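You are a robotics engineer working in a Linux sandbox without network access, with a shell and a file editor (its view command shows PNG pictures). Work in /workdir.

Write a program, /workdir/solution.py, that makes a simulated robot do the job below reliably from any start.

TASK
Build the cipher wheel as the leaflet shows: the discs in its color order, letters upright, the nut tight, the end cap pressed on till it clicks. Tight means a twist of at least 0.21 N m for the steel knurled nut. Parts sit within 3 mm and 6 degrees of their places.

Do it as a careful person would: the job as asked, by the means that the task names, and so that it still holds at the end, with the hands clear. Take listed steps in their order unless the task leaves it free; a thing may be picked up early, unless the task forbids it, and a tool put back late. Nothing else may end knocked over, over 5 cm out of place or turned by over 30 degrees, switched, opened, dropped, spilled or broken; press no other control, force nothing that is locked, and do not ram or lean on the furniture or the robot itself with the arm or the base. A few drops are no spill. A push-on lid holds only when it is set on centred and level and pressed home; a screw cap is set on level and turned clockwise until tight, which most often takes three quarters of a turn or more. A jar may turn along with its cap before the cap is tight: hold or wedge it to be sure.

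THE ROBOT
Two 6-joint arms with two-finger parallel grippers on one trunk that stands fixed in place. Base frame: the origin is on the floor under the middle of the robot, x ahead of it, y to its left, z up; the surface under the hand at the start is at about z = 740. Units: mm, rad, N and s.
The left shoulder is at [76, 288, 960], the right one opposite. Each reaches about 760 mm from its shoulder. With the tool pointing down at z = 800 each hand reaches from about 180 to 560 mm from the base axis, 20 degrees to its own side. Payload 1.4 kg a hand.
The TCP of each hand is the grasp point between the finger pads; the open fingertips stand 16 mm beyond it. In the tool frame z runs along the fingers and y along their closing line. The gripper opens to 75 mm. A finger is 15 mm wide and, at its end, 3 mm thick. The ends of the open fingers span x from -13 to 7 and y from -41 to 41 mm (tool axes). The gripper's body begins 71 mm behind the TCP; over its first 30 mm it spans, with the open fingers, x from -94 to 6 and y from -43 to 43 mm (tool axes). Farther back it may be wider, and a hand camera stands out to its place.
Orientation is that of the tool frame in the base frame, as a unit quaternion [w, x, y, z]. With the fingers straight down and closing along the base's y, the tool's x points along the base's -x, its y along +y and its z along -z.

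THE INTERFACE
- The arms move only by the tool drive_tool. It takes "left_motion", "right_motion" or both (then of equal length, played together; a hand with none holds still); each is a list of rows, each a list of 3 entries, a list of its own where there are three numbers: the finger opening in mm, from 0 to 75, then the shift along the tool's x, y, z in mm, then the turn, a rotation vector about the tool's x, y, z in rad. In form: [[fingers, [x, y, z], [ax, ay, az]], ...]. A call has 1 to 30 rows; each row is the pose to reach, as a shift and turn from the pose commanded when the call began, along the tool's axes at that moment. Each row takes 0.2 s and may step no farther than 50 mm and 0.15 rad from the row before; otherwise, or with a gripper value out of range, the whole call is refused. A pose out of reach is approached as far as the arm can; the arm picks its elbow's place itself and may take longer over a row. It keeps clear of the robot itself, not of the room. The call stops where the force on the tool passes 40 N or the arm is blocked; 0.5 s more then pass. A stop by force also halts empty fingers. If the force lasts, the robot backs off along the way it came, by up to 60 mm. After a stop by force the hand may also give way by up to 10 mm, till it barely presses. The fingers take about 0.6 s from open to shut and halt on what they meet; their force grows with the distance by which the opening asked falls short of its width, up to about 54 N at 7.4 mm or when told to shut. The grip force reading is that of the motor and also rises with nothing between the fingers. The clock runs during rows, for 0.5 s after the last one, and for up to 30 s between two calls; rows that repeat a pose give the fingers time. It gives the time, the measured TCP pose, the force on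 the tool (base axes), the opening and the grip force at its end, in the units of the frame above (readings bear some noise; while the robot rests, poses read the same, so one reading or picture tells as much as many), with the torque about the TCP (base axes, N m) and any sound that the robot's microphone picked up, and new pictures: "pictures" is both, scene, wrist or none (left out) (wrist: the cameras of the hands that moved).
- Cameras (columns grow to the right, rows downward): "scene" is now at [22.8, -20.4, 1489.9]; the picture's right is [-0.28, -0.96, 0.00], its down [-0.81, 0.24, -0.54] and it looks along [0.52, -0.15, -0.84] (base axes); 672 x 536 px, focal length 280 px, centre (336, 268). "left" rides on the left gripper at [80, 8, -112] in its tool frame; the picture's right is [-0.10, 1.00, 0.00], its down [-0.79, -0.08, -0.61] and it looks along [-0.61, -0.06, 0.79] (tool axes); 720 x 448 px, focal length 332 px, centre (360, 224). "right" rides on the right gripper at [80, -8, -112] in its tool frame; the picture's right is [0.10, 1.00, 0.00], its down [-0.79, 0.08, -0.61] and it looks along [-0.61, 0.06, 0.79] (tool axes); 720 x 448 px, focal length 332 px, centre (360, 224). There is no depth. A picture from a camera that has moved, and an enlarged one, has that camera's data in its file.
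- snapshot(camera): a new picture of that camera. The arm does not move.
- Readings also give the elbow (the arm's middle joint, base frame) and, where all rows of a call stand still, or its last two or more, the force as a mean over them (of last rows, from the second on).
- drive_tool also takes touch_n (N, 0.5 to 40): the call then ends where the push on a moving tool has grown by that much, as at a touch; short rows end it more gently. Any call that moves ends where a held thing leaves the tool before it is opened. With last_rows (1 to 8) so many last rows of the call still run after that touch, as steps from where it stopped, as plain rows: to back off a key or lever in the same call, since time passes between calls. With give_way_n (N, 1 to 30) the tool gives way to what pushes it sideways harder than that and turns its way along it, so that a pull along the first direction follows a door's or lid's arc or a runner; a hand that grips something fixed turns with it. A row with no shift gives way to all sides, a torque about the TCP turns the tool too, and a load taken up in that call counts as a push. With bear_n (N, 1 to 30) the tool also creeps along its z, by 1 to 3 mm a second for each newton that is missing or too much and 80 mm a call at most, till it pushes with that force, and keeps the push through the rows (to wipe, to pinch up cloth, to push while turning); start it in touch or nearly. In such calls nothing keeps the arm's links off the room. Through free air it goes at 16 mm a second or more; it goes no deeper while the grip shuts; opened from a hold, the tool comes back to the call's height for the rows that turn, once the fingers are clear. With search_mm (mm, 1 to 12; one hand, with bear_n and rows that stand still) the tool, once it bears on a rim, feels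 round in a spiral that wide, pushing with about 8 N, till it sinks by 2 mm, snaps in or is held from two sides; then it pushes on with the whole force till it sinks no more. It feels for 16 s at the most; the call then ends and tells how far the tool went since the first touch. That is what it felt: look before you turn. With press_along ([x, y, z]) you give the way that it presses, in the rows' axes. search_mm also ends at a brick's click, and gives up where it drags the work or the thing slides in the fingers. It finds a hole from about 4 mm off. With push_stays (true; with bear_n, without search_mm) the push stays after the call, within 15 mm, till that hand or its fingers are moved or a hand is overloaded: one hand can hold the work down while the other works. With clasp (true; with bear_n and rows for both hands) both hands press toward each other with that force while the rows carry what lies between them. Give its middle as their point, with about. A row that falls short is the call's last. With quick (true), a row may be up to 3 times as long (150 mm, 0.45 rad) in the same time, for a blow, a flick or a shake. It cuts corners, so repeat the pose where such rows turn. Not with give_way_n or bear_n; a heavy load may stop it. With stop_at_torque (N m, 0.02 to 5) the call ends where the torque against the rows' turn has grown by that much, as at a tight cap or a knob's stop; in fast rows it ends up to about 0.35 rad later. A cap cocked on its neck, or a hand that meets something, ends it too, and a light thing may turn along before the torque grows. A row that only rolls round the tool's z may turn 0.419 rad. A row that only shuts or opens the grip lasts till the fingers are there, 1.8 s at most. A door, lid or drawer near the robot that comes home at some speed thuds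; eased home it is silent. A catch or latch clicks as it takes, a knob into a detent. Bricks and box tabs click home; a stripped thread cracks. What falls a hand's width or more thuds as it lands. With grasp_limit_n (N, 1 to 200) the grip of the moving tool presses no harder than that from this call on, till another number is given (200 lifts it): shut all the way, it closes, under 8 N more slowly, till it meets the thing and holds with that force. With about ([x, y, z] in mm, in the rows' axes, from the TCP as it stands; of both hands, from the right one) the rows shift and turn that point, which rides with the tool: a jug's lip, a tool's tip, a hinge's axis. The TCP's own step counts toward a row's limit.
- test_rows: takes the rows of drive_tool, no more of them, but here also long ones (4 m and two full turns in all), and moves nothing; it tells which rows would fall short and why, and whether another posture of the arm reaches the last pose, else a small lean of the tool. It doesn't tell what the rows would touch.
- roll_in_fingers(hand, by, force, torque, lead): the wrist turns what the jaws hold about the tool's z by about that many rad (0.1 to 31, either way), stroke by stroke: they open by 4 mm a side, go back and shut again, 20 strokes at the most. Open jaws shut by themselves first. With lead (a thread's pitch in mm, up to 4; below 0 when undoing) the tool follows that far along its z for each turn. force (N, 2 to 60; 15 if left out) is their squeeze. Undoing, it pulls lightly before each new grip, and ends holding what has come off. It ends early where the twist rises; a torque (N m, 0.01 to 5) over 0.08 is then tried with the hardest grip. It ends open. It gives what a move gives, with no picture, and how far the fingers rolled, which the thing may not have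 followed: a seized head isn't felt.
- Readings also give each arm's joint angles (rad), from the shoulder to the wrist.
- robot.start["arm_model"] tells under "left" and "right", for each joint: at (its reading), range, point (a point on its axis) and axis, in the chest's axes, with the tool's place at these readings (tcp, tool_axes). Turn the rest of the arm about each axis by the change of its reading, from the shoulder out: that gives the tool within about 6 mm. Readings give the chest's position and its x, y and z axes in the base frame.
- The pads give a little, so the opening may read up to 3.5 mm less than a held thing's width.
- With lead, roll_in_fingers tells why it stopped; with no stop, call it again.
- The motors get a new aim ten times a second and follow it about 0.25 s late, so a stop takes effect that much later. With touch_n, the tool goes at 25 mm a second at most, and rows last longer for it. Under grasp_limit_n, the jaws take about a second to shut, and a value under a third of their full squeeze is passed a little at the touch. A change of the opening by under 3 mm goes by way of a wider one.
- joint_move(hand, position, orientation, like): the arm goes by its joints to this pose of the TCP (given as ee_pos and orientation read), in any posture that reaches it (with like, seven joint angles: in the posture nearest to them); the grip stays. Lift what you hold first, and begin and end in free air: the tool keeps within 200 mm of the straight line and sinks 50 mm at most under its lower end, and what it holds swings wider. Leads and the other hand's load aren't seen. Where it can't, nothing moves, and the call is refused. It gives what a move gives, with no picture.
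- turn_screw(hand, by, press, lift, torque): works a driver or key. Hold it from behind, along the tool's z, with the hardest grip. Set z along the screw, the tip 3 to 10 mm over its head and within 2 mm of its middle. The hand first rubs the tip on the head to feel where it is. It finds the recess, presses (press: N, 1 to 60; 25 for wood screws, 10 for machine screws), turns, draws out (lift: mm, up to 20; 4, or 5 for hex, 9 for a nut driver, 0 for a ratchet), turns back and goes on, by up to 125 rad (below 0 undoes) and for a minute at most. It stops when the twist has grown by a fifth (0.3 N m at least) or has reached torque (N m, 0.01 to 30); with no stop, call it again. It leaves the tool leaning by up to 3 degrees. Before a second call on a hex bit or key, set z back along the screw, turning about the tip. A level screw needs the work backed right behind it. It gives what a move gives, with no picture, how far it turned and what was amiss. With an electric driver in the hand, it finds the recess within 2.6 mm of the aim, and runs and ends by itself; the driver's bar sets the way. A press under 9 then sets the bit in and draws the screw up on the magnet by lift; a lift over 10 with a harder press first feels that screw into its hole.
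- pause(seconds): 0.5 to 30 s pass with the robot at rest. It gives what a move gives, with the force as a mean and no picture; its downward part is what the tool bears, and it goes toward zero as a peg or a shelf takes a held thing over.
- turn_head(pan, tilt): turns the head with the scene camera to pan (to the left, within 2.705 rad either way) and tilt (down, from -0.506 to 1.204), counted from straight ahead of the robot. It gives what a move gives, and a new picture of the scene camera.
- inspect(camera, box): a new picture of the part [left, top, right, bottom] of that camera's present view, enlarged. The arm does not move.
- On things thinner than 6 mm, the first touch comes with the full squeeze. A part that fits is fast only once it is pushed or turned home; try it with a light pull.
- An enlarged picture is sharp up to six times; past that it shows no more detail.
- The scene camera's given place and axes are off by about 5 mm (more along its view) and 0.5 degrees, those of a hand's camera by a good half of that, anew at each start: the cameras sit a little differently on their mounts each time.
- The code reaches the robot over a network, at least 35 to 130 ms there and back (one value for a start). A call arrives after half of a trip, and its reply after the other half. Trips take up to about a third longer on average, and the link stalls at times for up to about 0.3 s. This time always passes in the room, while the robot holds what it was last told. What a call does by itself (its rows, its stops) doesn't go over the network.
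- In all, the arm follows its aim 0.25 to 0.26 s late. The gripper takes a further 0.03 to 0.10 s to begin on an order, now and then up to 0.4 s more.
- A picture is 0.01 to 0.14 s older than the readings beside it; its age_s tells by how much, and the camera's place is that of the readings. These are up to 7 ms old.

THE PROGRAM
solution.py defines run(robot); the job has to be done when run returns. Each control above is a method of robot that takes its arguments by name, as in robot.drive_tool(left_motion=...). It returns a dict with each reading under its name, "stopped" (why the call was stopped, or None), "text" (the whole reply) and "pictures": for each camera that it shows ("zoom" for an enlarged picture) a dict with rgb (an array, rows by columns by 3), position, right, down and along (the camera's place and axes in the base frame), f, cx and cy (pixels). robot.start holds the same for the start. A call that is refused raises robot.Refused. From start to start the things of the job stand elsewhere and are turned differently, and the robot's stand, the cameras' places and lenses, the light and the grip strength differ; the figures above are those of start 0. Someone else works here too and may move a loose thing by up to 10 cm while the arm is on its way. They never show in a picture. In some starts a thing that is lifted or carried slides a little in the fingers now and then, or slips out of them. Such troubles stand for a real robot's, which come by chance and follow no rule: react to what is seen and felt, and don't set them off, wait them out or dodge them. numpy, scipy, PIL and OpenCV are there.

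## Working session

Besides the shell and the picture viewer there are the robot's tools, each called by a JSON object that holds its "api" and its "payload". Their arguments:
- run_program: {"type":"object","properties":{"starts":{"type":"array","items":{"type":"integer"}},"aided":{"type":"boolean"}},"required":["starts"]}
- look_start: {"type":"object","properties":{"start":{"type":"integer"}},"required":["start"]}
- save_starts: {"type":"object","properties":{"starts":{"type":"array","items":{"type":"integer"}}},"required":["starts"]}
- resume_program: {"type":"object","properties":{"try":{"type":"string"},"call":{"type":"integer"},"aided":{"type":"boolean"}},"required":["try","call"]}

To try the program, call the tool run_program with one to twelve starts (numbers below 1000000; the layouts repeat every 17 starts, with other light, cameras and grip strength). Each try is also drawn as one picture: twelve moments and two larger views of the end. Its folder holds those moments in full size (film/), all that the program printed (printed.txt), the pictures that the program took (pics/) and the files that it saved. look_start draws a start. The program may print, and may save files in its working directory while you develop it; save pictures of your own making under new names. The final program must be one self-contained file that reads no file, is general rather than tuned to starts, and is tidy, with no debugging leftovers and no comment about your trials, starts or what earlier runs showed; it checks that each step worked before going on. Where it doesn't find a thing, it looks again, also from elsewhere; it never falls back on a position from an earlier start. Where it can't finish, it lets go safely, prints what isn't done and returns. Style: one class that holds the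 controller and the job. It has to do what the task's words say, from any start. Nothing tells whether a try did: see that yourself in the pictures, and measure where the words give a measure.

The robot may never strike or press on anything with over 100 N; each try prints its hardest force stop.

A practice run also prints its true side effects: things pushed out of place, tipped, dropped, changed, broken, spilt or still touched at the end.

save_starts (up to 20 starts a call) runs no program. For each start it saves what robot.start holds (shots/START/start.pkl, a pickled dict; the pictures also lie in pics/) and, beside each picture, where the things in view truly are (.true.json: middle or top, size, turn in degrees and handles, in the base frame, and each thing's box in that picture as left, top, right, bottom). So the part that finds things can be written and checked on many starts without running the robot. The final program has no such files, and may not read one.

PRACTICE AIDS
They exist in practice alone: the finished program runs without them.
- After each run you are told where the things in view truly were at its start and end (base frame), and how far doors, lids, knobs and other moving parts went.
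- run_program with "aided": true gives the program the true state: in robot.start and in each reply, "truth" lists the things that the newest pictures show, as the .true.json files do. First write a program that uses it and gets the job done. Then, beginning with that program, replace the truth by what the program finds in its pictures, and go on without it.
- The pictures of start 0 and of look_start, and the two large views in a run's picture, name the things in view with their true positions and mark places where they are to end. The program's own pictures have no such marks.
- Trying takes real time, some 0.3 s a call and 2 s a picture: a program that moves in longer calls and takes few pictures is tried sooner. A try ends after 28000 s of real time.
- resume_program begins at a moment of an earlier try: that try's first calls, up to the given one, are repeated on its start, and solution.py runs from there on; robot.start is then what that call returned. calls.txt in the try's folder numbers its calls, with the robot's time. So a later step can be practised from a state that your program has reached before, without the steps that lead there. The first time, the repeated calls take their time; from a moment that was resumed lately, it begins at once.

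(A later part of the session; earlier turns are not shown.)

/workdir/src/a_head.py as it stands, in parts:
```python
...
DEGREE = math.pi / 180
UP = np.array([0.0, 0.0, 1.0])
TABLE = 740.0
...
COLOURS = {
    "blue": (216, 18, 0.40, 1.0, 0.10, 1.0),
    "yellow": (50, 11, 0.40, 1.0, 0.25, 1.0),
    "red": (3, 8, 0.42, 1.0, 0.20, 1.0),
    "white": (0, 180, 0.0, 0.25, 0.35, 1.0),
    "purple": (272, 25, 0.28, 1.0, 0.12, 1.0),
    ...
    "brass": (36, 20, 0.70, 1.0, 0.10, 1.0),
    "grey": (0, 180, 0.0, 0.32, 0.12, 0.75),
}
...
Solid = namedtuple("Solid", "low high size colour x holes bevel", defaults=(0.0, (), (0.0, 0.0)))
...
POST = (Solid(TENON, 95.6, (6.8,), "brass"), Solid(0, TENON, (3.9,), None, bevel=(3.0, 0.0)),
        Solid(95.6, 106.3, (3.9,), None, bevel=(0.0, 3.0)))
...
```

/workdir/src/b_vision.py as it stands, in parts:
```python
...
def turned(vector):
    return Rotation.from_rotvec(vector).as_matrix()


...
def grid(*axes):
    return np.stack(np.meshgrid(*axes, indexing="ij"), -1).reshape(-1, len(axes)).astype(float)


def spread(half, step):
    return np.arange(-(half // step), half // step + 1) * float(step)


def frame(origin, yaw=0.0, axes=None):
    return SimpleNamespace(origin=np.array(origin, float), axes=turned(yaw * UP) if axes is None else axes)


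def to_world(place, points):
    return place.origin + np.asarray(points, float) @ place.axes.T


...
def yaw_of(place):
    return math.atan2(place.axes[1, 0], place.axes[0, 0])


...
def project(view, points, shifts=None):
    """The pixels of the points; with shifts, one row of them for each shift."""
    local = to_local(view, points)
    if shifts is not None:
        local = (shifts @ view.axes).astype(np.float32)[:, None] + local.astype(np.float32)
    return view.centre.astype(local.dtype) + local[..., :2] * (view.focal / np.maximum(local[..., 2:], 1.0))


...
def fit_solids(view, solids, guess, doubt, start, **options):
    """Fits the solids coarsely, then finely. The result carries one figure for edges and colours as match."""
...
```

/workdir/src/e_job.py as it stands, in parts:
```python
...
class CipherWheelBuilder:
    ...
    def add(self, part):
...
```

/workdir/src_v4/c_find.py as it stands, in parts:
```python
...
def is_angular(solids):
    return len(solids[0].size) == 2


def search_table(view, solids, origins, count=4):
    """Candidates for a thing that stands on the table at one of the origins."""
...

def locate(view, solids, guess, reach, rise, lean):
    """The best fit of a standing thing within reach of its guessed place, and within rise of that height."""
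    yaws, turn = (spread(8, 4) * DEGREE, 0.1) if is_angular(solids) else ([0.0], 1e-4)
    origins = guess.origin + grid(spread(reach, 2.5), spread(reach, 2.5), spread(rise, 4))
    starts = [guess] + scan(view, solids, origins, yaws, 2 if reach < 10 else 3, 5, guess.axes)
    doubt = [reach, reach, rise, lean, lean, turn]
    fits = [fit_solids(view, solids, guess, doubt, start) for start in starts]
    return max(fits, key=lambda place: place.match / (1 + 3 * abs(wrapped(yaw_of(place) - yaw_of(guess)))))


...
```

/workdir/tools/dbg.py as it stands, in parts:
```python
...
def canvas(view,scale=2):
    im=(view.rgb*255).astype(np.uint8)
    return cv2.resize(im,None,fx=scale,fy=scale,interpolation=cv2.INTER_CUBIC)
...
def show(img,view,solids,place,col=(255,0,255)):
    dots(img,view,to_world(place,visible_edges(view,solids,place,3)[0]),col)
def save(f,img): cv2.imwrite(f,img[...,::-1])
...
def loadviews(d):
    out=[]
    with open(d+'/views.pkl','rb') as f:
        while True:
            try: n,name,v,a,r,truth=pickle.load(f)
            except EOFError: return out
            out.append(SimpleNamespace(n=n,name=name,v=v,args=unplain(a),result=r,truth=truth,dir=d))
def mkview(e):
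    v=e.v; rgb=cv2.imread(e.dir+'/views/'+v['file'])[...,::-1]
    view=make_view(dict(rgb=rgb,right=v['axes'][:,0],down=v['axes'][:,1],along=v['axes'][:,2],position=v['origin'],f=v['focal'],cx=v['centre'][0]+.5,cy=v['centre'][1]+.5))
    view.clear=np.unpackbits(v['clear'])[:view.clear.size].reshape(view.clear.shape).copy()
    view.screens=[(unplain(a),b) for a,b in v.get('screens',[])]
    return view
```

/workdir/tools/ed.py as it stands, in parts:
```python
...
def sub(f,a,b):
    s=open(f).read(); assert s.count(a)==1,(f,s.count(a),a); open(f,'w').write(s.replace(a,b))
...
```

```bash
cd /workdir && cat src/z_dev.py; cat tools/ed.py; cat tools/dbg.py; cat tools/sec.sh; cat tools/mock.py
```

```text
# ================================================================ development logging
import pickle, time, traceback, copy, os
np.set_printoptions(precision=1, suppress=True, linewidth=200)
DEV = SimpleNamespace(n=0, t=0.0, truth=[], b=None, pics={}, cpu=time.process_time())
def log(*a):
    with open('log.txt', 'a') as f: print('%3d %5.1f' % (DEV.n, DEV.t), *a, file=f)
def dump(name, obj):
    with open(name, 'ab') as f: pickle.dump(obj, f)
class Proxy:
    def __init__(s, robot): s.r = robot; s.start = robot.start; s.Refused = robot.Refused; s.keep('start', {}, robot.start)
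    def keep(s, name, kw, r):
        DEV.t = r.get('t', DEV.t)
        if r.get('truth'): DEV.truth = r['truth']
        dump('log.pkl', (DEV.n, name, {k: v for k, v in r.items() if k != 'pictures'}, kw))
        if name == 'drive_tool':
            h = 'left' if 'left_motion' in kw else 'right'
            extra = [l for l in r['text'].split('\n') if not l.startswith(('t:', 'left_', 'right_', 'chest', 'head pan', 'stops so far', 'stopped', 'truth')) and 'joints allow' not in l]
            st = r['stopped']
            if st and 'changed by as much' in st: st = 'TOUCH ' + st[11:17]
            opts = {k: v for k, v in kw.items() if k in ('touch_n', 'search_mm', 'stop_at_torque')}
            log('     drive', h[0], len(kw[h + '_motion']), opts or '', np.array(r[h + '_ee_pos']), 'gap', r[h + '_finger_gap'], 'F', r[h + '_force'], 'M', r[h + '_moment'], st or '', [e[:200] for e in extra] or '')
    def __getattr__(s, name):
        def call(**kw):
            r = getattr(s.r, name)(**kw); DEV.n += 1; s.keep(name, kw, r); return r
        return call
def pack(view):
    key = hash(view.rgb[::16, ::16].tobytes())
    if key not in DEV.pics:
        DEV.pics[key] = 'v%03d_%d.png' % (DEV.n, len(DEV.pics)); os.makedirs('views', exist_ok=True)
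        cv2.imwrite('views/' + DEV.pics[key], np.uint8(view.rgb[..., ::-1] * 255 + .5), [cv2.IMWRITE_PNG_COMPRESSION, 1])
    return dict(file=DEV.pics[key], origin=view.origin.copy(), axes=view.axes.copy(), focal=view.focal, centre=view.centre, clear=np.packbits(view.clear), screens=[[plain(list(a)), b] for a, b in view.screens])
def plain(x):
    if isinstance(x, Solid): return ('Solid', tuple(x))
    if isinstance(x, list): return [plain(v) for v in x]
    return copy.deepcopy(x)
def spy(name, describe):
    inner = globals()[name]
    def outer(view, *a):
        t = time.process_time(); r = inner(view, *a)
        dump('views.pkl', (DEV.n, name, pack(view), [plain(v) for v in a if not isinstance(v, np.ndarray) or v.size < 50], plain(r), DEV.truth))
        log('   ', name, describe(r, *a), '%.1fs' % (time.process_time() - t))
        return r
    globals()[name] = outer
def deg(v): return np.degrees(v)
spy('locate', lambda r, s, g, *a: '%s m %.2f q %.2f d %s yaw %.1f lean %s' % (s[0].colour, r.match, r.quality, r.origin - g.origin, deg(wrapped(yaw_of(r) - yaw_of(g))), deg(r.axes[:2, 2])))
spy('fit_held', lambda r, t, s, g, d: '%s m %.2f q %.2f d %s rot %s' % ('SLID' if r.slid else '', r.match, r.quality, (r.origin - g.origin) @ t.axes, deg(Rotation.from_matrix(r.axes @ g.axes.T).as_rotvec() @ t.axes)))
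spy('fit_held_post', lambda r, t, s, g, d: '%s q %.2f d %s rot %s' % ('SLID' if r.slid else '', r.quality, (r.origin - g.origin) @ t.axes, deg(Rotation.from_matrix(r.axes @ g.axes.T).as_rotvec() @ t.axes)))
spy('fit_fingertips', lambda r, t, g: 'q %.2f %s' % (r.quality, to_local(t, r.origin)))
spy('showing', lambda r, *a: '%.2f' % r)
spy('search_table', lambda r, s, *a: s[0].colour + ' ' + ' '.join('%.2f@%d,%d' % (p.match, *p.origin[:2]) for p in sorted(r, key=lambda p: -p.match)[:2]))
def true_of(name, near):
    key = {'nut': 'knurled', 'first post': 'brass post', 'second post': 'brass post'}.get(name, name.replace(' disc', ' cipher'))
    c = [t for t in DEV.truth if key in t['name']]
    return min(c, key=lambda t: np.linalg.norm(np.subtract(t['centre'], near))) if c else None
def trace(name, after=None):
    inner = getattr(CipherWheelBuilder, name)
    def outer(self, *a, **k):
        names = [getattr(v, 'name') for v in a if hasattr(v, 'name')]
        if not after: log('==' if name in ('add', 'tighten', 'get_ready', 'survey', 'relay', 'back_off') else ' -', name, *names)
        try: r = inner(self, *a, **k)
        except RuntimeError as e:
            if not getattr(e, 'told', 0): log('!!', name, e); e.told = 1
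            raise
        if after: after(self, r, *a, **k)
        return r
    setattr(CipherWheelBuilder, name, outer)
def after_sight(self, r, arm, thing, *a, **k):
    if arm.held and thing is self.foot:
        est = self.held_place(arm).origin - self.seat_of(arm.held, 0).origin
        h, f = true_of(arm.held.name, self.held_place(arm).origin + 50 * UP), true_of('foot', 0)
        if h and f:
            y = f['yaw'] * DEGREE; y = yaw_of(self.foot.place) + wrapped(y - yaw_of(self.foot.place), math.pi)
            tr = np.subtract(h['centre'], f['centre']) - arm.held.x * np.array([math.cos(y), math.sin(y), 0]); tr[2] = h['foot_top_z'][0] - TABLE
            mid = to_world(self.held_place(arm), max(s.high for s in arm.held.solids) / 2 * UP) - self.seat_of(arm.held, 0).origin; mid[2] = est[2]
            log('    OVER est', est, 'true', tr, 'tilt', h['tilt'], 'ERR', mid - tr)
        else: log('    OVER est', est)
def after_plan(self, r, *a):
    log('    plan', r and '%s cost %.1f tilt %.0f take yaw %.0f' % (r.arm.name, r.cost, deg(r.take[4]), deg(r.take[3])))
for name in ('add', 'tighten', 'get_ready', 'survey', 'relay', 'back_off', 'calibrate', 'grasp', 'put_down', 'line_up', 'lower_in', 'release', 'twist_tight', 'press_cap', 'confirm_seated', 'look_at', 'peek'): trace(name)
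trace('plan_putting', lambda s, r, *a: log('    put yaw', r and (round(deg(r.yaw)), round(float(r.cost), 1)))); trace('sight', after_sight); trace('plan_transfer', after_plan)
trace('depth_error', lambda s, r, *a: log('    depth error', r))
trace('plan_site', lambda s, r: log('    site', r[0].origin, 'from', s.foot.place.origin, [t.name for t in r[1]]))
trace('plan_strokes', lambda s, r: log('    strokes', r.arm.name, deg([r.tilt, r.first, r.last])))
trace('measure_errors', lambda s, r, arm: log('    lean', deg(Rotation.from_matrix(r[0]).as_rotvec()), 'shift', r[1]))
def run(robot):
    try:
        b = CipherWheelBuilder(Proxy(robot))
        if BUILT:
            b.built = [*b.discs, *b.posts, b.bridge, b.nut][:BUILT]
            for p in b.posts:
                if p in b.built: p.slot = None
            b.update_models()
            inner = b.add; b.add = lambda part: None if part in b.built else inner(part)
            b.plan_site = lambda: (b.foot.place, [])
        HOOK(b)
        b.build()
    except Exception:
        log(traceback.format_exc()); print(traceback.format_exc()[-600:])
    log('END cpu %.0f' % (time.process_time() - DEV.cpu))
def truth_of(key): return [(t['centre'], t['tilt'], t['yaw']) for t in DEV.truth if key in t['name']]
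def experiment(b):
    b.attempt('ready', b.get_ready, 3)
    post = b.posts[0]
    arm = b.fetch(post)
    spot = next(b.free_places(SimpleNamespace(solids=[BRIDGE], slot=None, place=None, last_place=frame([400, -120, TABLE])), arm, b.foot.place)).origin
    t0, yaw = b.pose(arm)[4], bearing_of(arm, spot)
    b.travel(arm, np.r_[spot + 160 * UP, yaw, t0, 0])
    b.move(arm, np.r_[spot + 160 * UP, yaw, t0 + 55 * DEGREE, 0], look=True)
    log('EXP start', deg(t0), truth_of('brass post'))
    try:
        for f in (12, 8, 6, 4, 3, 2, 1.5, 1):
            b.drive(arm, [(0, np.zeros(3), np.zeros(3))] * 6, True, grasp_limit_n=f)
            log('EXP', f, b.state[arm.name + '_finger_force'], b.gap(arm), truth_of('brass post'))
            fit_fingertips(*b.plain_hand_view(arm), b.gap(arm) / 2)
        b.set_fingers(arm, 0, grasp_limit_n=200)
        b.move(arm, np.r_[spot + 130 * UP, yaw, 30 * DEGREE, 0], look=True)
        fit_fingertips(*b.plain_hand_view(arm), b.gap(arm) / 2)
        arm.held = None
        b.set_fingers(arm, 40)
    except RuntimeError as e: log('EXP', e)
    for part in (b.cap, b.nut, b.discs[1], b.discs[2], b.bridge):
        try:
            arm = b.fetch(part)
            place = part.last_place.origin
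            b.travel(arm, np.r_[(place + b.foot.place.origin) / 2 + 190 * UP + [0, 40 * arm.side, 0], b.pose(arm)[3:]])
            arm.held = None
            b.set_fingers(arm, 50, look=True)
            log('EXP drop', part.name, b.tool(arm).origin)
        except RuntimeError as e: log('EXP', e)
    b.survey()
    for key in ('brass post', 'end cap', 'knurled', 'yellow cipher', 'red cipher', 'bridge'): log('EXP lies', key, truth_of(key))
    for key in ('brass post', 'end cap'):
        for centre, tilt, _ in truth_of(key):
            if tilt > 45:
                for unrest in (0, 4):
                    try:
                        arm = b.look_at(np.r_[centre[:2], TABLE], unrest)
                        locate(b.hand_view(arm), [CAP], frame(np.r_[centre[:2], TABLE]), 8, 4, 0.01)
                    except RuntimeError as e: log('EXP', e)
def HOOK(b):
    log('cwd', os.getcwd())
    b.build = lambda: experiment(b)
A,B,C,D,E,Z=['/workdir/src/'+f for f in ('a_head.py','b_vision.py','c_find.py','d_plan.py','e_job.py','z_dev.py')]
def sub(f,a,b):
    s=open(f).read(); assert s.count(a)==1,(f,s.count(a),a); open(f,'w').write(s.replace(a,b))
def between(f,a,b,new):
    s=open(f).read(); i=s.index(a); j=s.index(b,i+1); open(f,'w').write(s[:i]+new+s[j:])
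import sys,pickle,glob,json,time,numpy as np,cv2,math
np.set_printoptions(precision=2,suppress=True,linewidth=170)
for f in sorted(glob.glob('/workdir/src/[a-y]_*.py')): exec(compile(open(f).read(),f,'exec'))
def load(d):
    out=[]
    with open(d+'/log.pkl','rb') as f:
        while True:
            try: out.append(pickle.load(f))
            except EOFError: return out
def canvas(view,scale=2):
    im=(view.rgb*255).astype(np.uint8)
    return cv2.resize(im,None,fx=scale,fy=scale,interpolation=cv2.INTER_CUBIC)
def dots(img,view,P,col=(255,0,255),r=12):
    scale=img.shape[0]/view.rgb.shape[0]
    for u in (project(view,P)+.5)*scale-.5:
        if abs(u).max()<1e4: cv2.circle(img,(int(u[0]*16),int(u[1]*16)),r,col,-1,cv2.LINE_AA,4)
def show(img,view,solids,place,col=(255,0,255)):
    dots(img,view,to_world(place,visible_edges(view,solids,place,3)[0]),col)
def save(f,img): cv2.imwrite(f,img[...,::-1])
def qm(q): return Rotation.from_quat([q[1],q[2],q[3],q[0]]).as_matrix()
def unplain(x):
    if isinstance(x,tuple) and len(x)==2 and x[0]=='Solid': return Solid(*x[1])
    if isinstance(x,list): return [unplain(v) for v in x]
    return x
def loadviews(d):
    out=[]
    with open(d+'/views.pkl','rb') as f:
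        while True:
            try: n,name,v,a,r,truth=pickle.load(f)
            except EOFError: return out
            out.append(SimpleNamespace(n=n,name=name,v=v,args=unplain(a),result=r,truth=truth,dir=d))
def mkview(e):
    v=e.v; rgb=cv2.imread(e.dir+'/views/'+v['file'])[...,::-1]
    view=make_view(dict(rgb=rgb,right=v['axes'][:,0],down=v['axes'][:,1],along=v['axes'][:,2],position=v['origin'],f=v['focal'],cx=v['centre'][0]+.5,cy=v['centre'][1]+.5))
    view.clear=np.unpackbits(v['clear'])[:view.clear.size].reshape(view.clear.shape).copy()
    view.screens=[(unplain(a),b) for a,b in v.get('screens',[])]
    return view
#!/bin/bash
# sec.sh run from-pattern to-pattern
awk -v a="$2" -v b="$3" '$0~a{on=1} on&&$0~b{exit} on' /workdir/runs/$1/log.txt | grep -v search_table | sed -e 's/  */ /g' | cut -c1-${4:-170}
"""Kinematic dry run of the planner on the true layouts."""
exec(open('/workdir/tools/dbg.py').read())
np.set_printoptions(precision=0)
def layout(i):
    out=[];on=False
    for l in open('/workdir/view/layouts.txt'):
        if l.startswith('=='): on=int(l.split()[1])==i;continue
        if on:
            name=l[:l.index('[')].strip();p=l.replace('[','|').replace(']','|').split('|')
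            out.append((name,np.array(eval(p[1])),np.array(eval(p[3])),float(p[4].split()[0])))
    return out
class Rob:
    Refused=KeyError
    def __init__(s,i):
        s.start=pickle.load(open(f'/workdir/shots/{i}/start.pkl','rb'));s.s={k:v for k,v in s.start.items() if k!='pictures'};s.s['pictures']={};s.t=0;s.worst=(99,99);s.width=0;s.calls=0;s.pics=0
    def drive_tool(s,pictures,about=(0,0,0),**kw):
        h='left' if 'left_motion' in kw else 'right';rows=kw[h+'_motion'];assert len(rows)<=30
        p=np.array(s.s[h+'_ee_pos']);R=qm(s.s[h+'_orientation']);arm=[a for a in s.b.arms if a.name==h][0]
        last=(p,R);P=[]
        for g,d,w in rows:
            R2=R@turned(w);p2=p+R@(np.array(d)+about)-R2@about
            roll=abs(np.array(w)[:2]).max()<1e-9
            assert np.linalg.norm(p2-last[0])<=50 and Rotation.from_matrix(last[1].T@R2).magnitude()<=(.419 if roll else .15),(p2-last[0],w)
            last=(p2,R2);P.append(pose_of(arm,frame(p2+arm.shift,axes=arm.lean@R2)))
        P=np.array(P);m=reach_margin(arm,P).min()
        c=clearance(P,s.b.obstacles(),arm.held.width if arm.held else max(g,arm.opening),arm.held.solids if arm.held else (),arm.grip).min() if s.routing else 99
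        if m<0 or c<(8 if 'post' not in s.step else 3):
            O=s.b.obstacles();args=(arm.held.width if arm.held else max(g,arm.opening),arm.held.solids if arm.held else (),arm.grip)
            k=clearance(P,O,*args).argmin();O=O[np.linalg.norm(O-P[k,:3],axis=1)<260];o=O[np.argmin([clearance(P[k:k+1],q[None],*args)[0] for q in O])]
            s.notes.append('%s m%.0f c%.0f row %d/%d at %s obs %s'%(s.step,m,c,k,len(P),P[k]*[1,1,1,57,57,57],o))
        q=Rotation.from_matrix(R2).as_quat();s.t+=len(rows)*.2+.5;s.calls+=1;s.pics+=pictures!='none'
        s.s=dict(s.s);s.s.update({h+'_ee_pos':list(p2),h+'_orientation':[q[3],*q[:3]],h+'_finger_gap':max(g,s.width if g==0 else 0),'stopped':None,'heard':'snap','left_moment':[0,0,.4],'right_moment':[0,0,.4]})
        if 'stop_at_torque' in kw and s.b.nut_height<114.2: s.s['stopped']='torque'
        return s.s
class B(CipherWheelBuilder):
    def survey(s):
        for a in s.arms: s.park(a)
        s.table=np.array([[-1,0,min(t[1][0] for t in s.L)-35.]]);C=[]
        posts=[t for t in s.L if t[0]=='brass post']
        d=posts[0][1]-posts[1][1];s.holder.place=frame([*((posts[0][1]+posts[1][1])/2)[:2],TABLE],math.atan2(d[1],d[0]))
        for name,c,size,yaw in s.L:
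            th=[t for t in s.loose_things() if t is not s.holder and {'nut':'knurled'}.get(t.name,t.name.replace(' disc',' cipher')) in name]
            pl=frame([c[0],c[1],TABLE],yaw*DEGREE)
            if th: th[0].place=pl
            elif 'post' not in name and 'leaflet' not in name: C.append(to_world(pl,surface_points([Solid(0,size[2],(size[0]/2,size[1]/2),None)])))
        blue=s.discs[0].place.origin
        C.append(np.array([[blue[0]+95+sg*96*(1-z/265),y,TABLE+z] for y in np.arange(-500,-80,12)+min(blue[1],-150) for z in range(0,265,12) for sg in(-1,1)],float))
        s.clutter=np.vstack(C)
    def sight(s,*a,**k): return SimpleNamespace()
    def measure_errors(s,arm):
        s.travel(arm,s.viewpoint(arm,s.foot.place.origin),75);return np.eye(3),np.zeros(3)
    def go_round(s,*a):
        s.robot.routing=True;super().go_round(*a);s.robot.routing=False
    def grasp(s,arm,part,pl): s.robot.width=part.width;super().grasp(arm,part,pl)
    def feel_down(s,arm,depth,force,look=False):
        if arm.held:
            o=s.held_place(arm).origin;floor=arm.held.seat if s.foot.place and np.linalg.norm((o-s.foot.place.origin)[:2])<45 else 0
            room=o[2]-TABLE-floor
        else: room=s.tip_height(arm)
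        super().feel_down(arm,min(depth,room),force,look);return room<depth
    def add(s,part): s.robot.step=part.name;super().add(part)
    def take(s,part,pl):
        last=[]
        def p2(): last.append(pl());return last[-1]
        a=super().take(part,p2);r=last[-1]
        if r: s.out.append('%s:%s%d/%.0f'%(part.name[:3],r.arm.name[0].upper(),round(r.take[4]/DEGREE),r.cost))
        return a
    def hand_view(s,*a): return None
    def glance(s,*a): pass
    def plan_site(s):
        r=super().plan_site();s.out.append('site %s->%s'%(s.foot.place.origin[:2],r[0].origin[:2]));return r
    def plan_strokes(s):
        s.robot.step='turn';r=super().plan_strokes();s.out.append('turn %s%d %d'%(r.arm.name[0],round(r.tilt/DEGREE),np.degrees(r.first-r.last)));return r
def showing(*a): return 1
def shown_colour(*a): return 1
for i in map(int,sys.argv[1:]):
    r=Rob(i);b=B(r);r.b=b;b.L=layout(i);b.out=[];r.notes=[];r.step='ready';r.routing=False;t=time.time()
    b.build()
    print(i,'sim %.0f calls %d pics %d cpu %.0f'%(r.t,r.calls,r.pics,time.time()-t),' '.join(b.out),r.notes,flush=True)
```

```bash
cd /workdir && grep -h " lean \[.* shift" runs/02[0-3]*/log.txt | sed -e 's/  */ /g' | cut -d' ' -f3- | awk '{printf "%s%s", $0, (NR%2?" | ":"\n")}' | cut -c1-150; grep -E "==|bridge" view/layouts.txt | paste - - | sed -e 's/  */ /g' | cut -c1-110
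```

```text
23.7 lean [ 0. -1.9 -1.5] shift [-5.5 -4.6 1.9] | 33.4 lean [-1.4 1.1 1.5] shift [-3.8 -4. 0.3]
22.6 lean [ 1.6 -2.8 -0.7] shift [ 3.9 -6.5 5.7] | 32.5 lean [-0.5 0.3 -2.4] shift [ 3.6 -1.9 -1.2]
20.8 lean [-0.3 0.7 0.1] shift [-0.9 -7.4 1.8] | 34.1 lean [ 2.6 -1.7 -1.1] shift [-5.6 2.6 1.4]
26.1 lean [ 3.2 0.8 -0.9] shift [ 3. 3.9 -0.1] | 38.7 lean [ 3.3 -0.2 -3.8] shift [-4.6 6.1 1.3]
26.9 lean [-5.6 -1.9 0. ] shift [ 2.6 -11.4 0.1] | 41.0 lean [ 0. -1.1 1. ] shift [ 6. 4.5 -1.5]
24.7 lean [0.6 1.2 1.4] shift [ 4.5 6.6 -0.1] | 34.6 lean [-0.6 0.4 -0.9] shift [ 5. 3.3 -0.2]
20.6 lean [-2.2 0.6 2.2] shift [2.9 3.7 0.1] | 30.3 lean [-1.7 -0.1 2.6] shift [5.8 0.1 2.3]
26.5 lean [ 3.1 2.6 -0.3] shift [7.8 3.1 2.5] | 40.0 lean [ 1.8 0.1 -2.5] shift [-2.2 3.3 -2.6]
26.9 lean [0.2 1.6 2.8] shift [ 4.5 -8.1 -0.8] | 41.0 lean [ 1.5 -0.5 -2.5] shift [ 1.5 -6.7 -2.2]
24.2 lean [ 3.9 0.4 -1.4] shift [6.2 3.4 0.3] | 34.3 lean [-1.7 0.9 0.8] shift [ 5.2 -1. 0.4]
29.7 lean [-5.2 -1.7 -0. ] shift [ 3.3 -11. 1. ] | 43.9 lean [-0.1 -1. 1.4] shift [ 4.5 6.1 -1.2]
22.3 lean [-2.2 0.4 2.2] shift [ 2.8 3.6 -0.1] | 32.4 lean [-1.8 0.1 2.7] shift [6.1 0.2 2.8]
28.1 lean [ 3.7 1.3 -2.6] shift [ 2.6 13.5 -2.3] | 42.7 lean [-2.6 3.7 0.6] shift [ 3.1 -6. -1.3]
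27.2 lean [ 0.6 -0.8 2.4] shift [-5.4 -1.2 -0.7] | 39.9 lean [-0.2 0.5 1.2] shift [-2.9 -2.1 -0.7]
22.8 lean [ 0.6 -2. 1.2] shift [-2.1 -4.7 0.5] | 32.7 lean [-0.1 0.1 -0.6] shift [-1.7 -2.8 -0.6]
26.1 lean [-1.6 1.9 -6. ] shift [-46.6 8.8 -0.2] | 36.5 lean [ -3.8 1.9 -10.7] shift [-68.1 2.2 -3.7]
66.9 lean [-2.5 1.7 6.1] shift [15.9 1.4 -0.9] | 78.4 lean [-4.2 1.6 1.5] shift [19.5 -7.2 -5.6]
27.5 lean [ 3.3 1.4 -2.2] shift [ 6.3 -2.8 -4. ] | 41.5 lean [-2.9 3.7 1.3] shift [ 6.9 -21.3 -1. ]
28.8 lean [3. 2.8 0.1] shift [14.6 2. 2. ] | 42.7 lean [ 1.3 0.1 -1.9] shift [ 5.1 3.3 -0.4]
27.2 lean [2.6 0.2 1. ] shift [ 9.4 -6.5 1.7] | 40.3 lean [-2.6 1.5 -2.3] shift [ 9.1 -13.6 -2.3]
27.3 lean [0.7 2.1 3.1] shift [3.1 4.2 1.3] | 41.0 lean [ 1.3 -0.7 -1.9] shift [ 1.1 5.8 -3.1]
== 0 [323.9, 80.4, 963.0] [300.5, -256.7, 988.7] [-0.288, 0.998] [0.1, 0.1, 960.0]	 maple bridge [341.0, -152.
== 1 [274.2, 284.6, 1020.5] [273.3, -7.9, 987.3] [0.243, 1.058] [0.0, 0.1, 960.0]	 maple bridge [233.0, 199.0,
== 2 [289.8, 165.1, 1000.8] [317.3, -103.9, 963.1] [0.098, 0.986] [-0.0, 0.1, 960.0]	 maple bridge [404.0, -23
== 3 [362.9, 244.8, 963.1] [277.9, -435.9, 985.3] [0.162, 1.009] [0.0, 0.0, 960.1]	 maple bridge [346.0, -14.0
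== 4 [312.9, 240.8, 997.0] [272.1, -25.7, 963.1] [0.326, 1.147] [0.1, -0.1, 960.2]	 maple bridge [302.0, 91.0,
== 5 [288.9, 167.0, 985.5] [316.7, -105.3, 963.2] [0.258, 1.107] [0.1, 0.1, 960.0]	 maple bridge [276.0, 40.0,
== 6 [309.7, 124.4, 962.8] [252.5, -472.0, 962.3] [0.099, 1.04] [-0.0, -0.1, 959.9]	 maple bridge [371.0, -27.
== 7 [305.0, 137.7, 961.8] [299.0, -148.7, 1006.2] [-0.077, 1.03] [0.1, -0.0, 960.1]	 maple bridge [351.0, 20.
== 8 [286.5, 425.5, 961.4] [308.6, -246.3, 962.6] [-0.037, 0.853] [-0.2, -0.0, 960.1]	 maple bridge [453.0, -8
== 9 [329.3, 219.0, 962.9] [313.6, -114.2, 963.1] [0.15, 1.086] [0.2, -0.0, 959.9]	 maple bridge [434.0, 147.0
== 10 [303.4, 138.8, 962.0] [305.6, -135.9, 1013.0] [-0.07, 1.047] [0.0, 0.2, 960.1]	 maple bridge [363.0, -25
== 11 [324.8, 79.1, 962.8] [315.8, -235.6, 963.1] [-0.141, 1.14] [-0.1, -0.1, 960.0]	 maple bridge [285.0, 0.0
== 12 [359.3, 342.1, 963.4] [268.2, -51.3, 985.7] [0.222, 1.107] [-0.2, -0.3, 960.1]	 maple bridge [294.0, 2.0
== 13 [351.0, 180.1, 962.9] [311.3, -120.6, 998.1] [0.354, 0.911] [-0.1, -0.0, 960.0]	 maple bridge [337.0, 39
== 14 [313.5, 114.7, 963.0] [361.4, -216.6, 962.5] [0.0, 0.998] [-0.1, -0.1, 960.0]	 maple bridge [375.0, 2.0,
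== 15 [310.5, 124.3, 962.9] [309.3, -130.0, 988.5] [-0.063, 1.107] [0.0, -0.0, 959.8]	 maple bridge [244.0, -1
== 16 [311.4, 119.6, 992.2] [303.0, -140.2, 962.1] [-0.086, 1.098] [-0.0, -0.0, 959.9]	 maple bridge [343.0, -
```

```bash
cd /workdir && grep -H "slipped" runs/0{18,19,20,21,22}*/printed.txt | cut -c1-150; grep -c SLID runs/0{21,22}*/log.txt | tr '\n' ' '; grep -h "EXP lies" runs/023*/log.txt | sed -e 's/  */ /g' | cut -c10-150
```

```text
runs/018_start42/printed.txt:Trying to put on the bridge: the bridge has slipped out of the fingers.
runs/018_start42/printed.txt:Trying to put on the nut: the nut has slipped out of the fingers.
runs/018_start43/printed.txt:Trying to set the foot within reach: the foot has slipped out of the fingers.
runs/018_start43/printed.txt:Trying to put on the bridge: the bridge has slipped out of the fingers.
runs/018_start52/printed.txt:Trying to put on the orange disc: the orange disc has slipped out of the fingers.
runs/021_start52/printed.txt:Trying to put on the second post: the second post has slipped out of the fingers.
runs/021_start52/printed.txt:Trying to put on the nut: the nut has slipped out of the fingers.
runs/021_start36/log.txt:3 runs/021_start40/log.txt:2 runs/021_start43/log.txt:1 runs/021_start45/log.txt:1 runs/021_start46/log.txt:1 runs/021_start47/log.txt:1 runs/021_start48/log.txt:0 runs/021_start52/log.txt:0 runs/022_start39/log.txt:0 runs/022_start41/log.txt:1 runs/022_start46/log.txt:0 runs/022_start48/log.txt:1 runs/022_start49/log.txt:0 runs/022_start50/log.txt:1 runs/022_start51/log.txt:1 runs/022_start54/log.txt:1  EXP lies brass post [([282.0, -64.0, 747.0], 90, 128.0), ([454.0, -211.0, 799.0], 0, 110.0)]
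 EXP lies end cap [([374.0, 136.0, 750.0], 0, 4.0)]
 EXP lies knurled [([349.0, 10.0, 747.0], 0, -174.0)]
 EXP lies yellow cipher [([447.0, 156.0, 746.0], 0, -20.0)]
 EXP lies red cipher [([385.0, 6.0, 763.0], 0, -175.0)]
 EXP lies bridge [([336.0, -42.0, 753.0], 9, -103.0)]
 EXP lies brass post [([419.0, -33.0, 799.0], 0, 83.0), ([582.0, 255.0, 747.0], 90, 99.0)]
 EXP lies end cap [([297.0, 300.0, 750.0], 0, 127.0)]
 EXP lies knurled [([283.0, 395.0, 747.0], 0, -36.0)]
 EXP lies yellow cipher [([411.0, 266.0, 746.0], 0, -152.0)]
 EXP lies red cipher [([292.0, 142.0, 746.0], 0, -101.0)]
 EXP lies bridge [([233.0, 199.0, 745.0], 0, -72.0)]
 EXP lies brass post [([449.0, -31.0, 799.0], 0, 107.0), ([547.0, 266.0, 747.0], 90, 91.0)]
 EXP lies end cap [([399.0, 209.0, 762.0], 0, 93.0)]
 EXP lies knurled [([359.0, 183.0, 747.0], 0, 59.0)]
 EXP lies yellow cipher [([412.0, 219.0, 746.0], 0, -176.0)]
 EXP lies red cipher [([435.0, 279.0, 746.0], 0, 100.0)]
 EXP lies bridge [([267.0, 163.0, 745.0], 0, -87.0)]
 EXP lies brass post [([447.0, -115.0, 799.0], 0, 68.0), ([456.0, -64.0, 747.0], 90, 131.0)]
 EXP lies end cap []
 EXP lies knurled [([359.0, 205.0, 747.0], 0, 136.0)]
 EXP lies yellow cipher [([433.0, 195.0, 746.0], 0, 108.0)]
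 EXP lies red cipher [([367.0, 139.0, 755.0], 157, 99.0)]
 EXP lies bridge [([322.0, 71.0, 752.0], 90, 87.0)]grep: runs/019*/printed.txt: No such file or directory
```

```bash
cd /workdir && for r in 018_start42 018_start43 018_start52 021_start52; do echo "## $r"; grep -n -B9 "!! .*slipped" runs/$r/log.txt | grep -E " - |==|!!|drive" | sed -e 's/  */ /g' -e 's/ M \[.*//' | cut -c1-110 | tail -n 14; done
```

```text
## 018_start42
496-158 395.5 drive r 2 [ 495. -132.3 776.6] gap 45.1 F [1.1, 1.0, 0.8]
497-159 397.3 drive r 6 {'touch_n': 4} [ 494. -133.1 758.1] gap 45.1 F [0.0, -0.3, 0.7]
499-160 399.3 drive r 2 [ 494.7 -128.8 761.9] gap 23.2 F [1.5, 0.6, 1.7]
500-161 400.7 drive r 4 [ 494.3 -130.1 786.6] gap 23.2 F [-0.1, 0.4, -0.1]
503-162 405.0 drive r 16 [ 443.8 -102.9 940.8] gap 0.0 F [0.9, 1.0, -0.1]
504:162 405.0 !! add the bridge has slipped out of the fingers
560-182 450.6 drive r 17 [ 157.9 -436.2 946.1] gap 39.3 F [-0.7, 0.3, -1.1]
561-183 455.3 drive l 19 [509.8 48.3 821.5] gap 49.5 F [-1.0, 0.7, -1.0]
563-183 455.3 - grasp left nut
564-184 456.7 drive l 2 [511.1 57.2 787. ] gap 49.5 F [-2.7, 1.0, 0.7]
565-185 458.8 drive l 6 {'touch_n': 4} [512.5 57. 763.6] gap 49.5 F [-1.0, -1.2, 0.9]
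567-186 460.2 drive l 2 [512.5 55.9 766.2] gap 29.1 F [-1.5, 0.8, -0.9]
568-187 461.6 drive l 4 [513.3 54.2 795.6] gap 0.0 F [-0.5, 0.6, -0.5]
569:187 461.6 !! grasp the nut has slipped out of the fingers
## 018_start43
115- 28 72.3 == get_ready
116- 28 72.3 - put_down left
118- 29 84.1 drive l 17 [385.7 47.8 880.6] gap 0.2 F [1.0, -0.8, 0.8]
119: 29 84.1 !! put_down the foot has slipped out of the fingers
687-212 497.8 - grasp left bridge
688-213 499.3 drive l 2 [430.6 157.3 774.7] gap 45.4 F [-0.5, -0.2, 0.3]
689-214 501.0 drive l 6 {'touch_n': 4} [430.2 157.1 759.4] gap 45.3 F [0.6, -0.3, 2.0]
691-215 502.9 drive l 2 [434.5 157.4 760.1] gap 23.5 F [-1.1, -0.2, 0.7]
692-216 504.3 drive l 4 [436. 157.8 786.3] gap 23.4 F [0.1, 0.0, -0.7]
695-217 512.6 drive l 18 [ 422.2 85.6 1063.5] gap 0.0 F [-1.5, 0.0, -0.3]
696:217 512.6 !! add the bridge has slipped out of the fingers
## 018_start52
232- 71 206.7 drive l 14 [251.7 -13.4 807.1] gap 65.6 F [-0.8, 1.0, 1.1]
234- 71 206.7 - grasp left orange disc
235- 72 207.9 drive l 2 [245. -16.3 778.3] gap 65.6 F [-0.1, 0.3, 0.1]
236- 73 209.8 drive l 6 {'touch_n': 4} [243.9 -15.5 757.2] gap 65.6 F [1.3, -1.9, 0.8]
238- 74 211.7 drive l 2 [246.4 -17.8 759.7] gap 46.1 F [0.2, -0.3, 0.4]
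239- 75 214.0 drive l 4 [246.8 -18. 785.9] gap 0.1 F [-0.4, 0.1, 0.3]
240: 75 214.0 !! grasp the orange disc has slipped out of the fingers
## 021_start52
377-116 312.6 drive l 7 [412.8 -46.5 894.7] gap 29.7 F [-1.6, 1.9, -0.6]
379-116 312.6 - grasp left second post
380-117 313.8 drive l 1 [411.2 -46.6 877.6] gap 29.7 F [1.7, -0.6, -0.4]
381-118 316.0 drive l 8 {'touch_n': 4} [411.1 -47.5 844.9] gap 29.7 F [0.4, 0.1, 0.0]
383-119 317.6 drive l 2 [413.1 -46.5 848.6] gap 12.9 F [-0.9, 0.9, 0.3]
384-120 319.0 drive l 4 [412.5 -46.7 873.3] gap 0.0 F [-0.3, -0.2, -0.1]
385:120 319.0 !! grasp the second post has slipped out of the fingers
547-171 454.2 drive l 2 [256.4 303.2 777.9] gap 50.3 F [-1.3, -0.3, 0.4]
548-172 456.2 drive l 7 {'touch_n': 4} [257.1 303.7 756.5] gap 50.3 F [0.7, -0.5, 0.8]
550-173 458.2 drive l 2 [256.2 300.8 759.7] gap 28.4 F [0.0, 0.3, 0.9]
551-174 459.6 drive l 4 [255.9 301.7 787.6] gap 28.4 F [0.1, -0.7, -0.7]
554-174 459.6 - peek left nut
555-175 463.5 drive l 11 [321. 168.2 902.8] gap 0.2 F [1.4, -1.2, -0.7]
556:175 463.5 !! peek the nut has slipped out of the fingers
```

```bash
cd /workdir && cp -r src src_v5 && cat > /tmp/t1.py <<'EOF'
exec(open('/workdir/tools/dbg.py').read())
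import os
for d in sorted(glob.glob('runs/023_*')):
    V=loadviews(d)
    seen=set()
    print(d,[(e.n,e.name[:8]) for e in V if e.name=='fit_fingertips'][2:], 'last', [(e.n,e.name[:6],e.v['file']) for e in V if e.n>=V[-1].n-12 and not (e.v['file'] in seen or seen.add(e.v['file']))])
EOF
python3 /tmp/t1.py | cut -c1-900; grep -n "EXP" runs/023_start2010/log.txt | sed -e 's/  */ /g' | cut -c1-170 | head -12
```

```text
runs/023_start2004 [(26, 'fit_fing'), (27, 'fit_fing'), (28, 'fit_fing'), (29, 'fit_fing'), (30, 'fit_fing'), (31, 'fit_fing'), (32, 'fit_fing'), (33, 'fit_fing'), (35, 'fit_fing')] last [(77, 'locate', 'v077_32.png'), (79, 'fit_he', 'v079_33.png'), (86, 'search', 'v086_34.png'), (86, 'search', 'v086_35.png'), (88, 'locate', 'v088_36.png'), (89, 'locate', 'v089_37.png')]
runs/023_start2007 [(24, 'fit_fing'), (25, 'fit_fing'), (26, 'fit_fing'), (27, 'fit_fing'), (28, 'fit_fing'), (29, 'fit_fing'), (30, 'fit_fing'), (31, 'fit_fing'), (33, 'fit_fing')] last [(51, 'locate', 'v051_26.png'), (53, 'locate', 'v053_27.png'), (55, 'fit_he', 'v055_28.png'), (61, 'search', 'v061_29.png'), (61, 'search', 'v061_30.png'), (62, 'locate', 'v062_31.png'), (63, 'locate', 'v063_32.png')]
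runs/023_start2010 [(23, 'fit_fing'), (24, 'fit_fing'), (25, 'fit_fing'), (26, 'fit_fing'), (27, 'fit_fing'), (28, 'fit_fing'), (29, 'fit_fing'), (30, 'fit_fing'), (32, 'fit_fing')] last [(62, 'locate', 'v062_30.png'), (63, 'locate', 'v063_31.png'), (64, 'locate', 'v064_32.png'), (65, 'locate', 'v065_33.png'), (70, 'search', 'v070_34.png'), (70, 'search', 'v070_35.png'), (71, 'locate', 'v071_36.png'), (72, 'locate', 'v072_37.png')]
runs/023_start2011 [(23, 'fit_fing'), (24, 'fit_fing'), (25, 'fit_fing'), (26, 'fit_fing'), (27, 'fit_fing'), (28, 'fit_fing'), (29, 'fit_fing'), (30, 'fit_fing'), (32, 'fit_fing')] last [(66, 'locate', 'v066_31.png'), (68, 'fit_he', 'v068_32.png'), (75, 'search', 'v075_33.png'), (75, 'search', 'v075_34.png'), (76, 'locate', 'v076_35.png'), (77, 'locate', 'v077_36.png')]
84: 22 79.6 EXP start 24.42500764895641 [([449.0, -31.0, 799.0], 0, 107.0), ([560.0, 263.0, 875.0], 52, 135.0)]
86: 23 81.4 EXP 12 14.8 13.8 [([449.0, -31.0, 799.0], 0, 107.0), ([559.0, 262.0, 873.0], 50, 135.0)]
89: 24 83.5 EXP 8 6.0 13.9 [([449.0, -31.0, 799.0], 0, 107.0), ([546.0, 262.0, 862.0], 25, 141.0)]
92: 25 85.6 EXP 6 6.5 13.9 [([449.0, -31.0, 799.0], 0, 107.0), ([546.0, 262.0, 862.0], 25, 141.0)]
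95: 26 87.7 EXP 4 6.9 13.9 [([449.0, -31.0, 799.0], 0, 107.0), ([546.0, 262.0, 862.0], 25, 141.0)]
98: 27 89.6 EXP 3 6.8 13.9 [([449.0, -31.0, 799.0], 0, 107.0), ([546.0, 262.0, 862.0], 25, 141.0)]
101: 28 91.8 EXP 2 7.2 13.9 [([449.0, -31.0, 799.0], 0, 107.0), ([546.0, 262.0, 862.0], 25, 141.0)]
104: 29 93.9 EXP 1.5 5.8 13.9 [([449.0, -31.0, 799.0], 0, 107.0), ([545.0, 262.0, 862.0], 24, 141.0)]
107: 30 96.6 EXP 1 5.9 13.9 [([449.0, -31.0, 799.0], 0, 107.0), ([545.0, 262.0, 862.0], 23, 141.0)]
125: 40 114.3 EXP drop end cap [409.7 237.4 931. ]
138: 47 127.6 EXP drop nut [365.6 178.2 930.7]
151: 54 139.4 EXP drop yellow disc [416.7 212.3 932.4]
```

```bash
cd /workdir && cat > /tmp/e1.py <<'EOF'
exec(open('/workdir/tools/ed.py').read())
sub(B,'''    return math.atan2(place.axes[1, 0], place.axes[0, 0])
''','''    return math.atan2(-place.axes[0, 1], place.axes[1, 1])


def lean_of(place):
    return math.acos(min(place.axes[2, 2], 1.0))
''')
sub(C,'''def locate(view, solids, guess, reach, rise, lean):
    """The best fit of a standing thing within reach of its guessed place, and within rise of that height."""
    yaws, turn = (spread(8, 4) * DEGREE, 0.1) if is_angular(solids) else ([0.0], 1e-4)
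''','''def search_lying_post(view, origins):
    """Candidates for a post that lies on the table with its middle above one of the origins."""
    body, found = POST[0], []
    top_view = Solid(0, body.size[0], ((body.high - body.low) / 2, body.size[0]), "gilt")
    for box in search_table(view, [top_view], origins):
        axes, middle = box.axes @ turned([0, math.pi / 2, 0]), to_world(box, top_view.high * UP)
        guess = frame(middle - axes[:, 2] * (body.low + body.high) / 2, axes=axes)
        found.append(fit_solids(view, POST, guess, [4, 4, 1, 1e-4, 1e-4, 0.1], guess, pivot=middle))
    return found


def locate(view, solids, guess, reach, rise, lean):
    """The best fit of a thing within reach of its guessed place, and within rise of that height."""
    yaws = spread(8, 4) * DEGREE if is_angular(solids) else [0.0]
    turn = 0.1 if is_angular(solids) or lean_of(guess) > 0.2 else 1e-4
''')
sub(A,'''    "grey": (0''','''    "gilt": (42, 16, 0.50, 1.0, 0.15, 1.0),
    "grey": (0''')
EOF
python3 /tmp/e1.py; cat > /tmp/t2.py <<'EOF'
exec(open('/workdir/tools/dbg.py').read())
tiles=[]
for d in sorted(glob.glob('runs/023_*')):
    V=loadviews(d); seen=set(); tr=[t for t in V[-1].truth if 'brass post' in t['name'] and t['tilt']>45][0]
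    last=max(e.n for e in V if e.name=='search_table')
    for e in V:
        if e.n<last or e.v['file'] in seen: continue
        seen.add(e.v['file']); view=mkview(e); c=np.array(tr['centre'])
        u=project(view,c[None])[0]
        if not (10<u[0]<view.rgb.shape[1]-10 and 10<u[1]<view.rgb.shape[0]-10): continue
        head=e.name=='search_table'
        origins=grid(np.arange(180,720,3),spread(540,3),[TABLE]) if head else np.r_[c[:2],TABLE]+grid(spread(170,3),spread(170,3),[0])
        out=[]
        for col in ('gilt','brass','yellow'):
            keep=dict(COLOURS); COLOURS['gilt']=COLOURS[col]
            t=time.time(); F=sorted(search_lying_post(view,origins),key=lambda p:-p.match)
            COLOURS.update(keep)
            out.append(col+' '+' '.join('%.2f/%.0f'%(p.match,np.linalg.norm((to_world(p,53*UP)-c)[:2])) for p in F[:3])+' %.1fs'%(time.time()-t))
            if col=='gilt': best=F[:1]
        print(d[-4:],e.n,'head' if head else 'hand',' | '.join(out))
        img=canvas(view,2)
        for p in best: show(img,view,POST,p)
        r=130 if head else 200; img=cv2.copyMakeBorder(img,r,r,r,r,0); x,y=(2*u).astype(int)
        tiles.append(cv2.resize(img[y:y+2*r,x:x+2*r],(300,300)))
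tiles+=[tiles[0]*0]*(-len(tiles)%4)
save('view/p1.png',np.vstack([np.hstack(tiles[i:i+4]) for i in range(0,len(tiles),4)]))
EOF
python3 /tmp/t2.py
```

```text
2004 86 head gilt 0.42/511 0.38/423 0.23/11 0.8s | brass 0.43/504 0.42/511 0.23/11 4.1s | yellow 0.43/504 0.43/493 0.42/511 0.6s
2004 88 hand gilt 0.24/4 0.22/11 0.19/15 0.5s | brass 0.25/4 0.20/17 0.19/15 0.9s | yellow 0.24/4 0.22/11 0.19/15 0.3s
2004 89 hand gilt 0.33/4 0.29/15 0.28/11 0.4s | brass 0.34/9 0.33/4 0.29/15 1.1s | yellow 0.33/4 0.29/15 0.29/9 0.4s
2007 61 head gilt 0.76/10 0.65/21 0.47/5 0.8s | brass 0.76/10 0.65/21 0.47/5 3.2s | yellow 0.76/10 0.65/21 0.47/5 0.8s
2007 62 hand gilt 0.67/19 0.47/33 0.45/8 0.8s | brass 0.67/19 0.47/33 0.45/7 2.5s | yellow 0.67/19 0.51/32 0.45/7 0.5s
2007 63 hand gilt 0.43/11 0.37/29 0.37/20 0.5s | brass 0.37/29 0.37/20 0.36/10 2.0s | yellow 0.42/30 0.37/20 0.36/10 0.5s
2010 70 head gilt 0.50/11 0.47/19 0.45/11 0.8s | brass 0.50/11 0.44/11 0.40/19 4.4s | yellow 0.50/11 0.47/19 0.44/11 0.5s
2010 71 hand gilt 0.64/10 0.48/22 0.46/5 0.4s | brass 0.64/10 0.48/22 0.46/5 1.6s | yellow 0.64/10 0.48/22 0.46/5 0.6s
2010 72 hand gilt 0.58/14 0.50/25 0.47/3 0.5s | brass 0.58/14 0.50/25 0.47/3 2.4s | yellow 0.58/14 0.50/25 0.47/3 0.6s
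2011 75 head gilt 0.24/4 0.19/30 0.19/16 0.5s | brass 0.31/16 0.24/4 0.19/16 3.0s | yellow 0.24/4 0.19/16 0.17/7 0.4s
2011 76 hand gilt 0.51/8 0.45/16 0.42/7 0.4s | brass 0.51/8 0.45/16 0.42/7 1.5s | yellow 0.51/8 0.45/16 0.42/7 0.4s
2011 77 hand gilt 0.58/5 0.48/19 0.45/7 0.4s | brass 0.58/5 0.48/19 0.42/9 1.5s | yellow 0.58/5 0.48/19 0.45/7 0.4s
```

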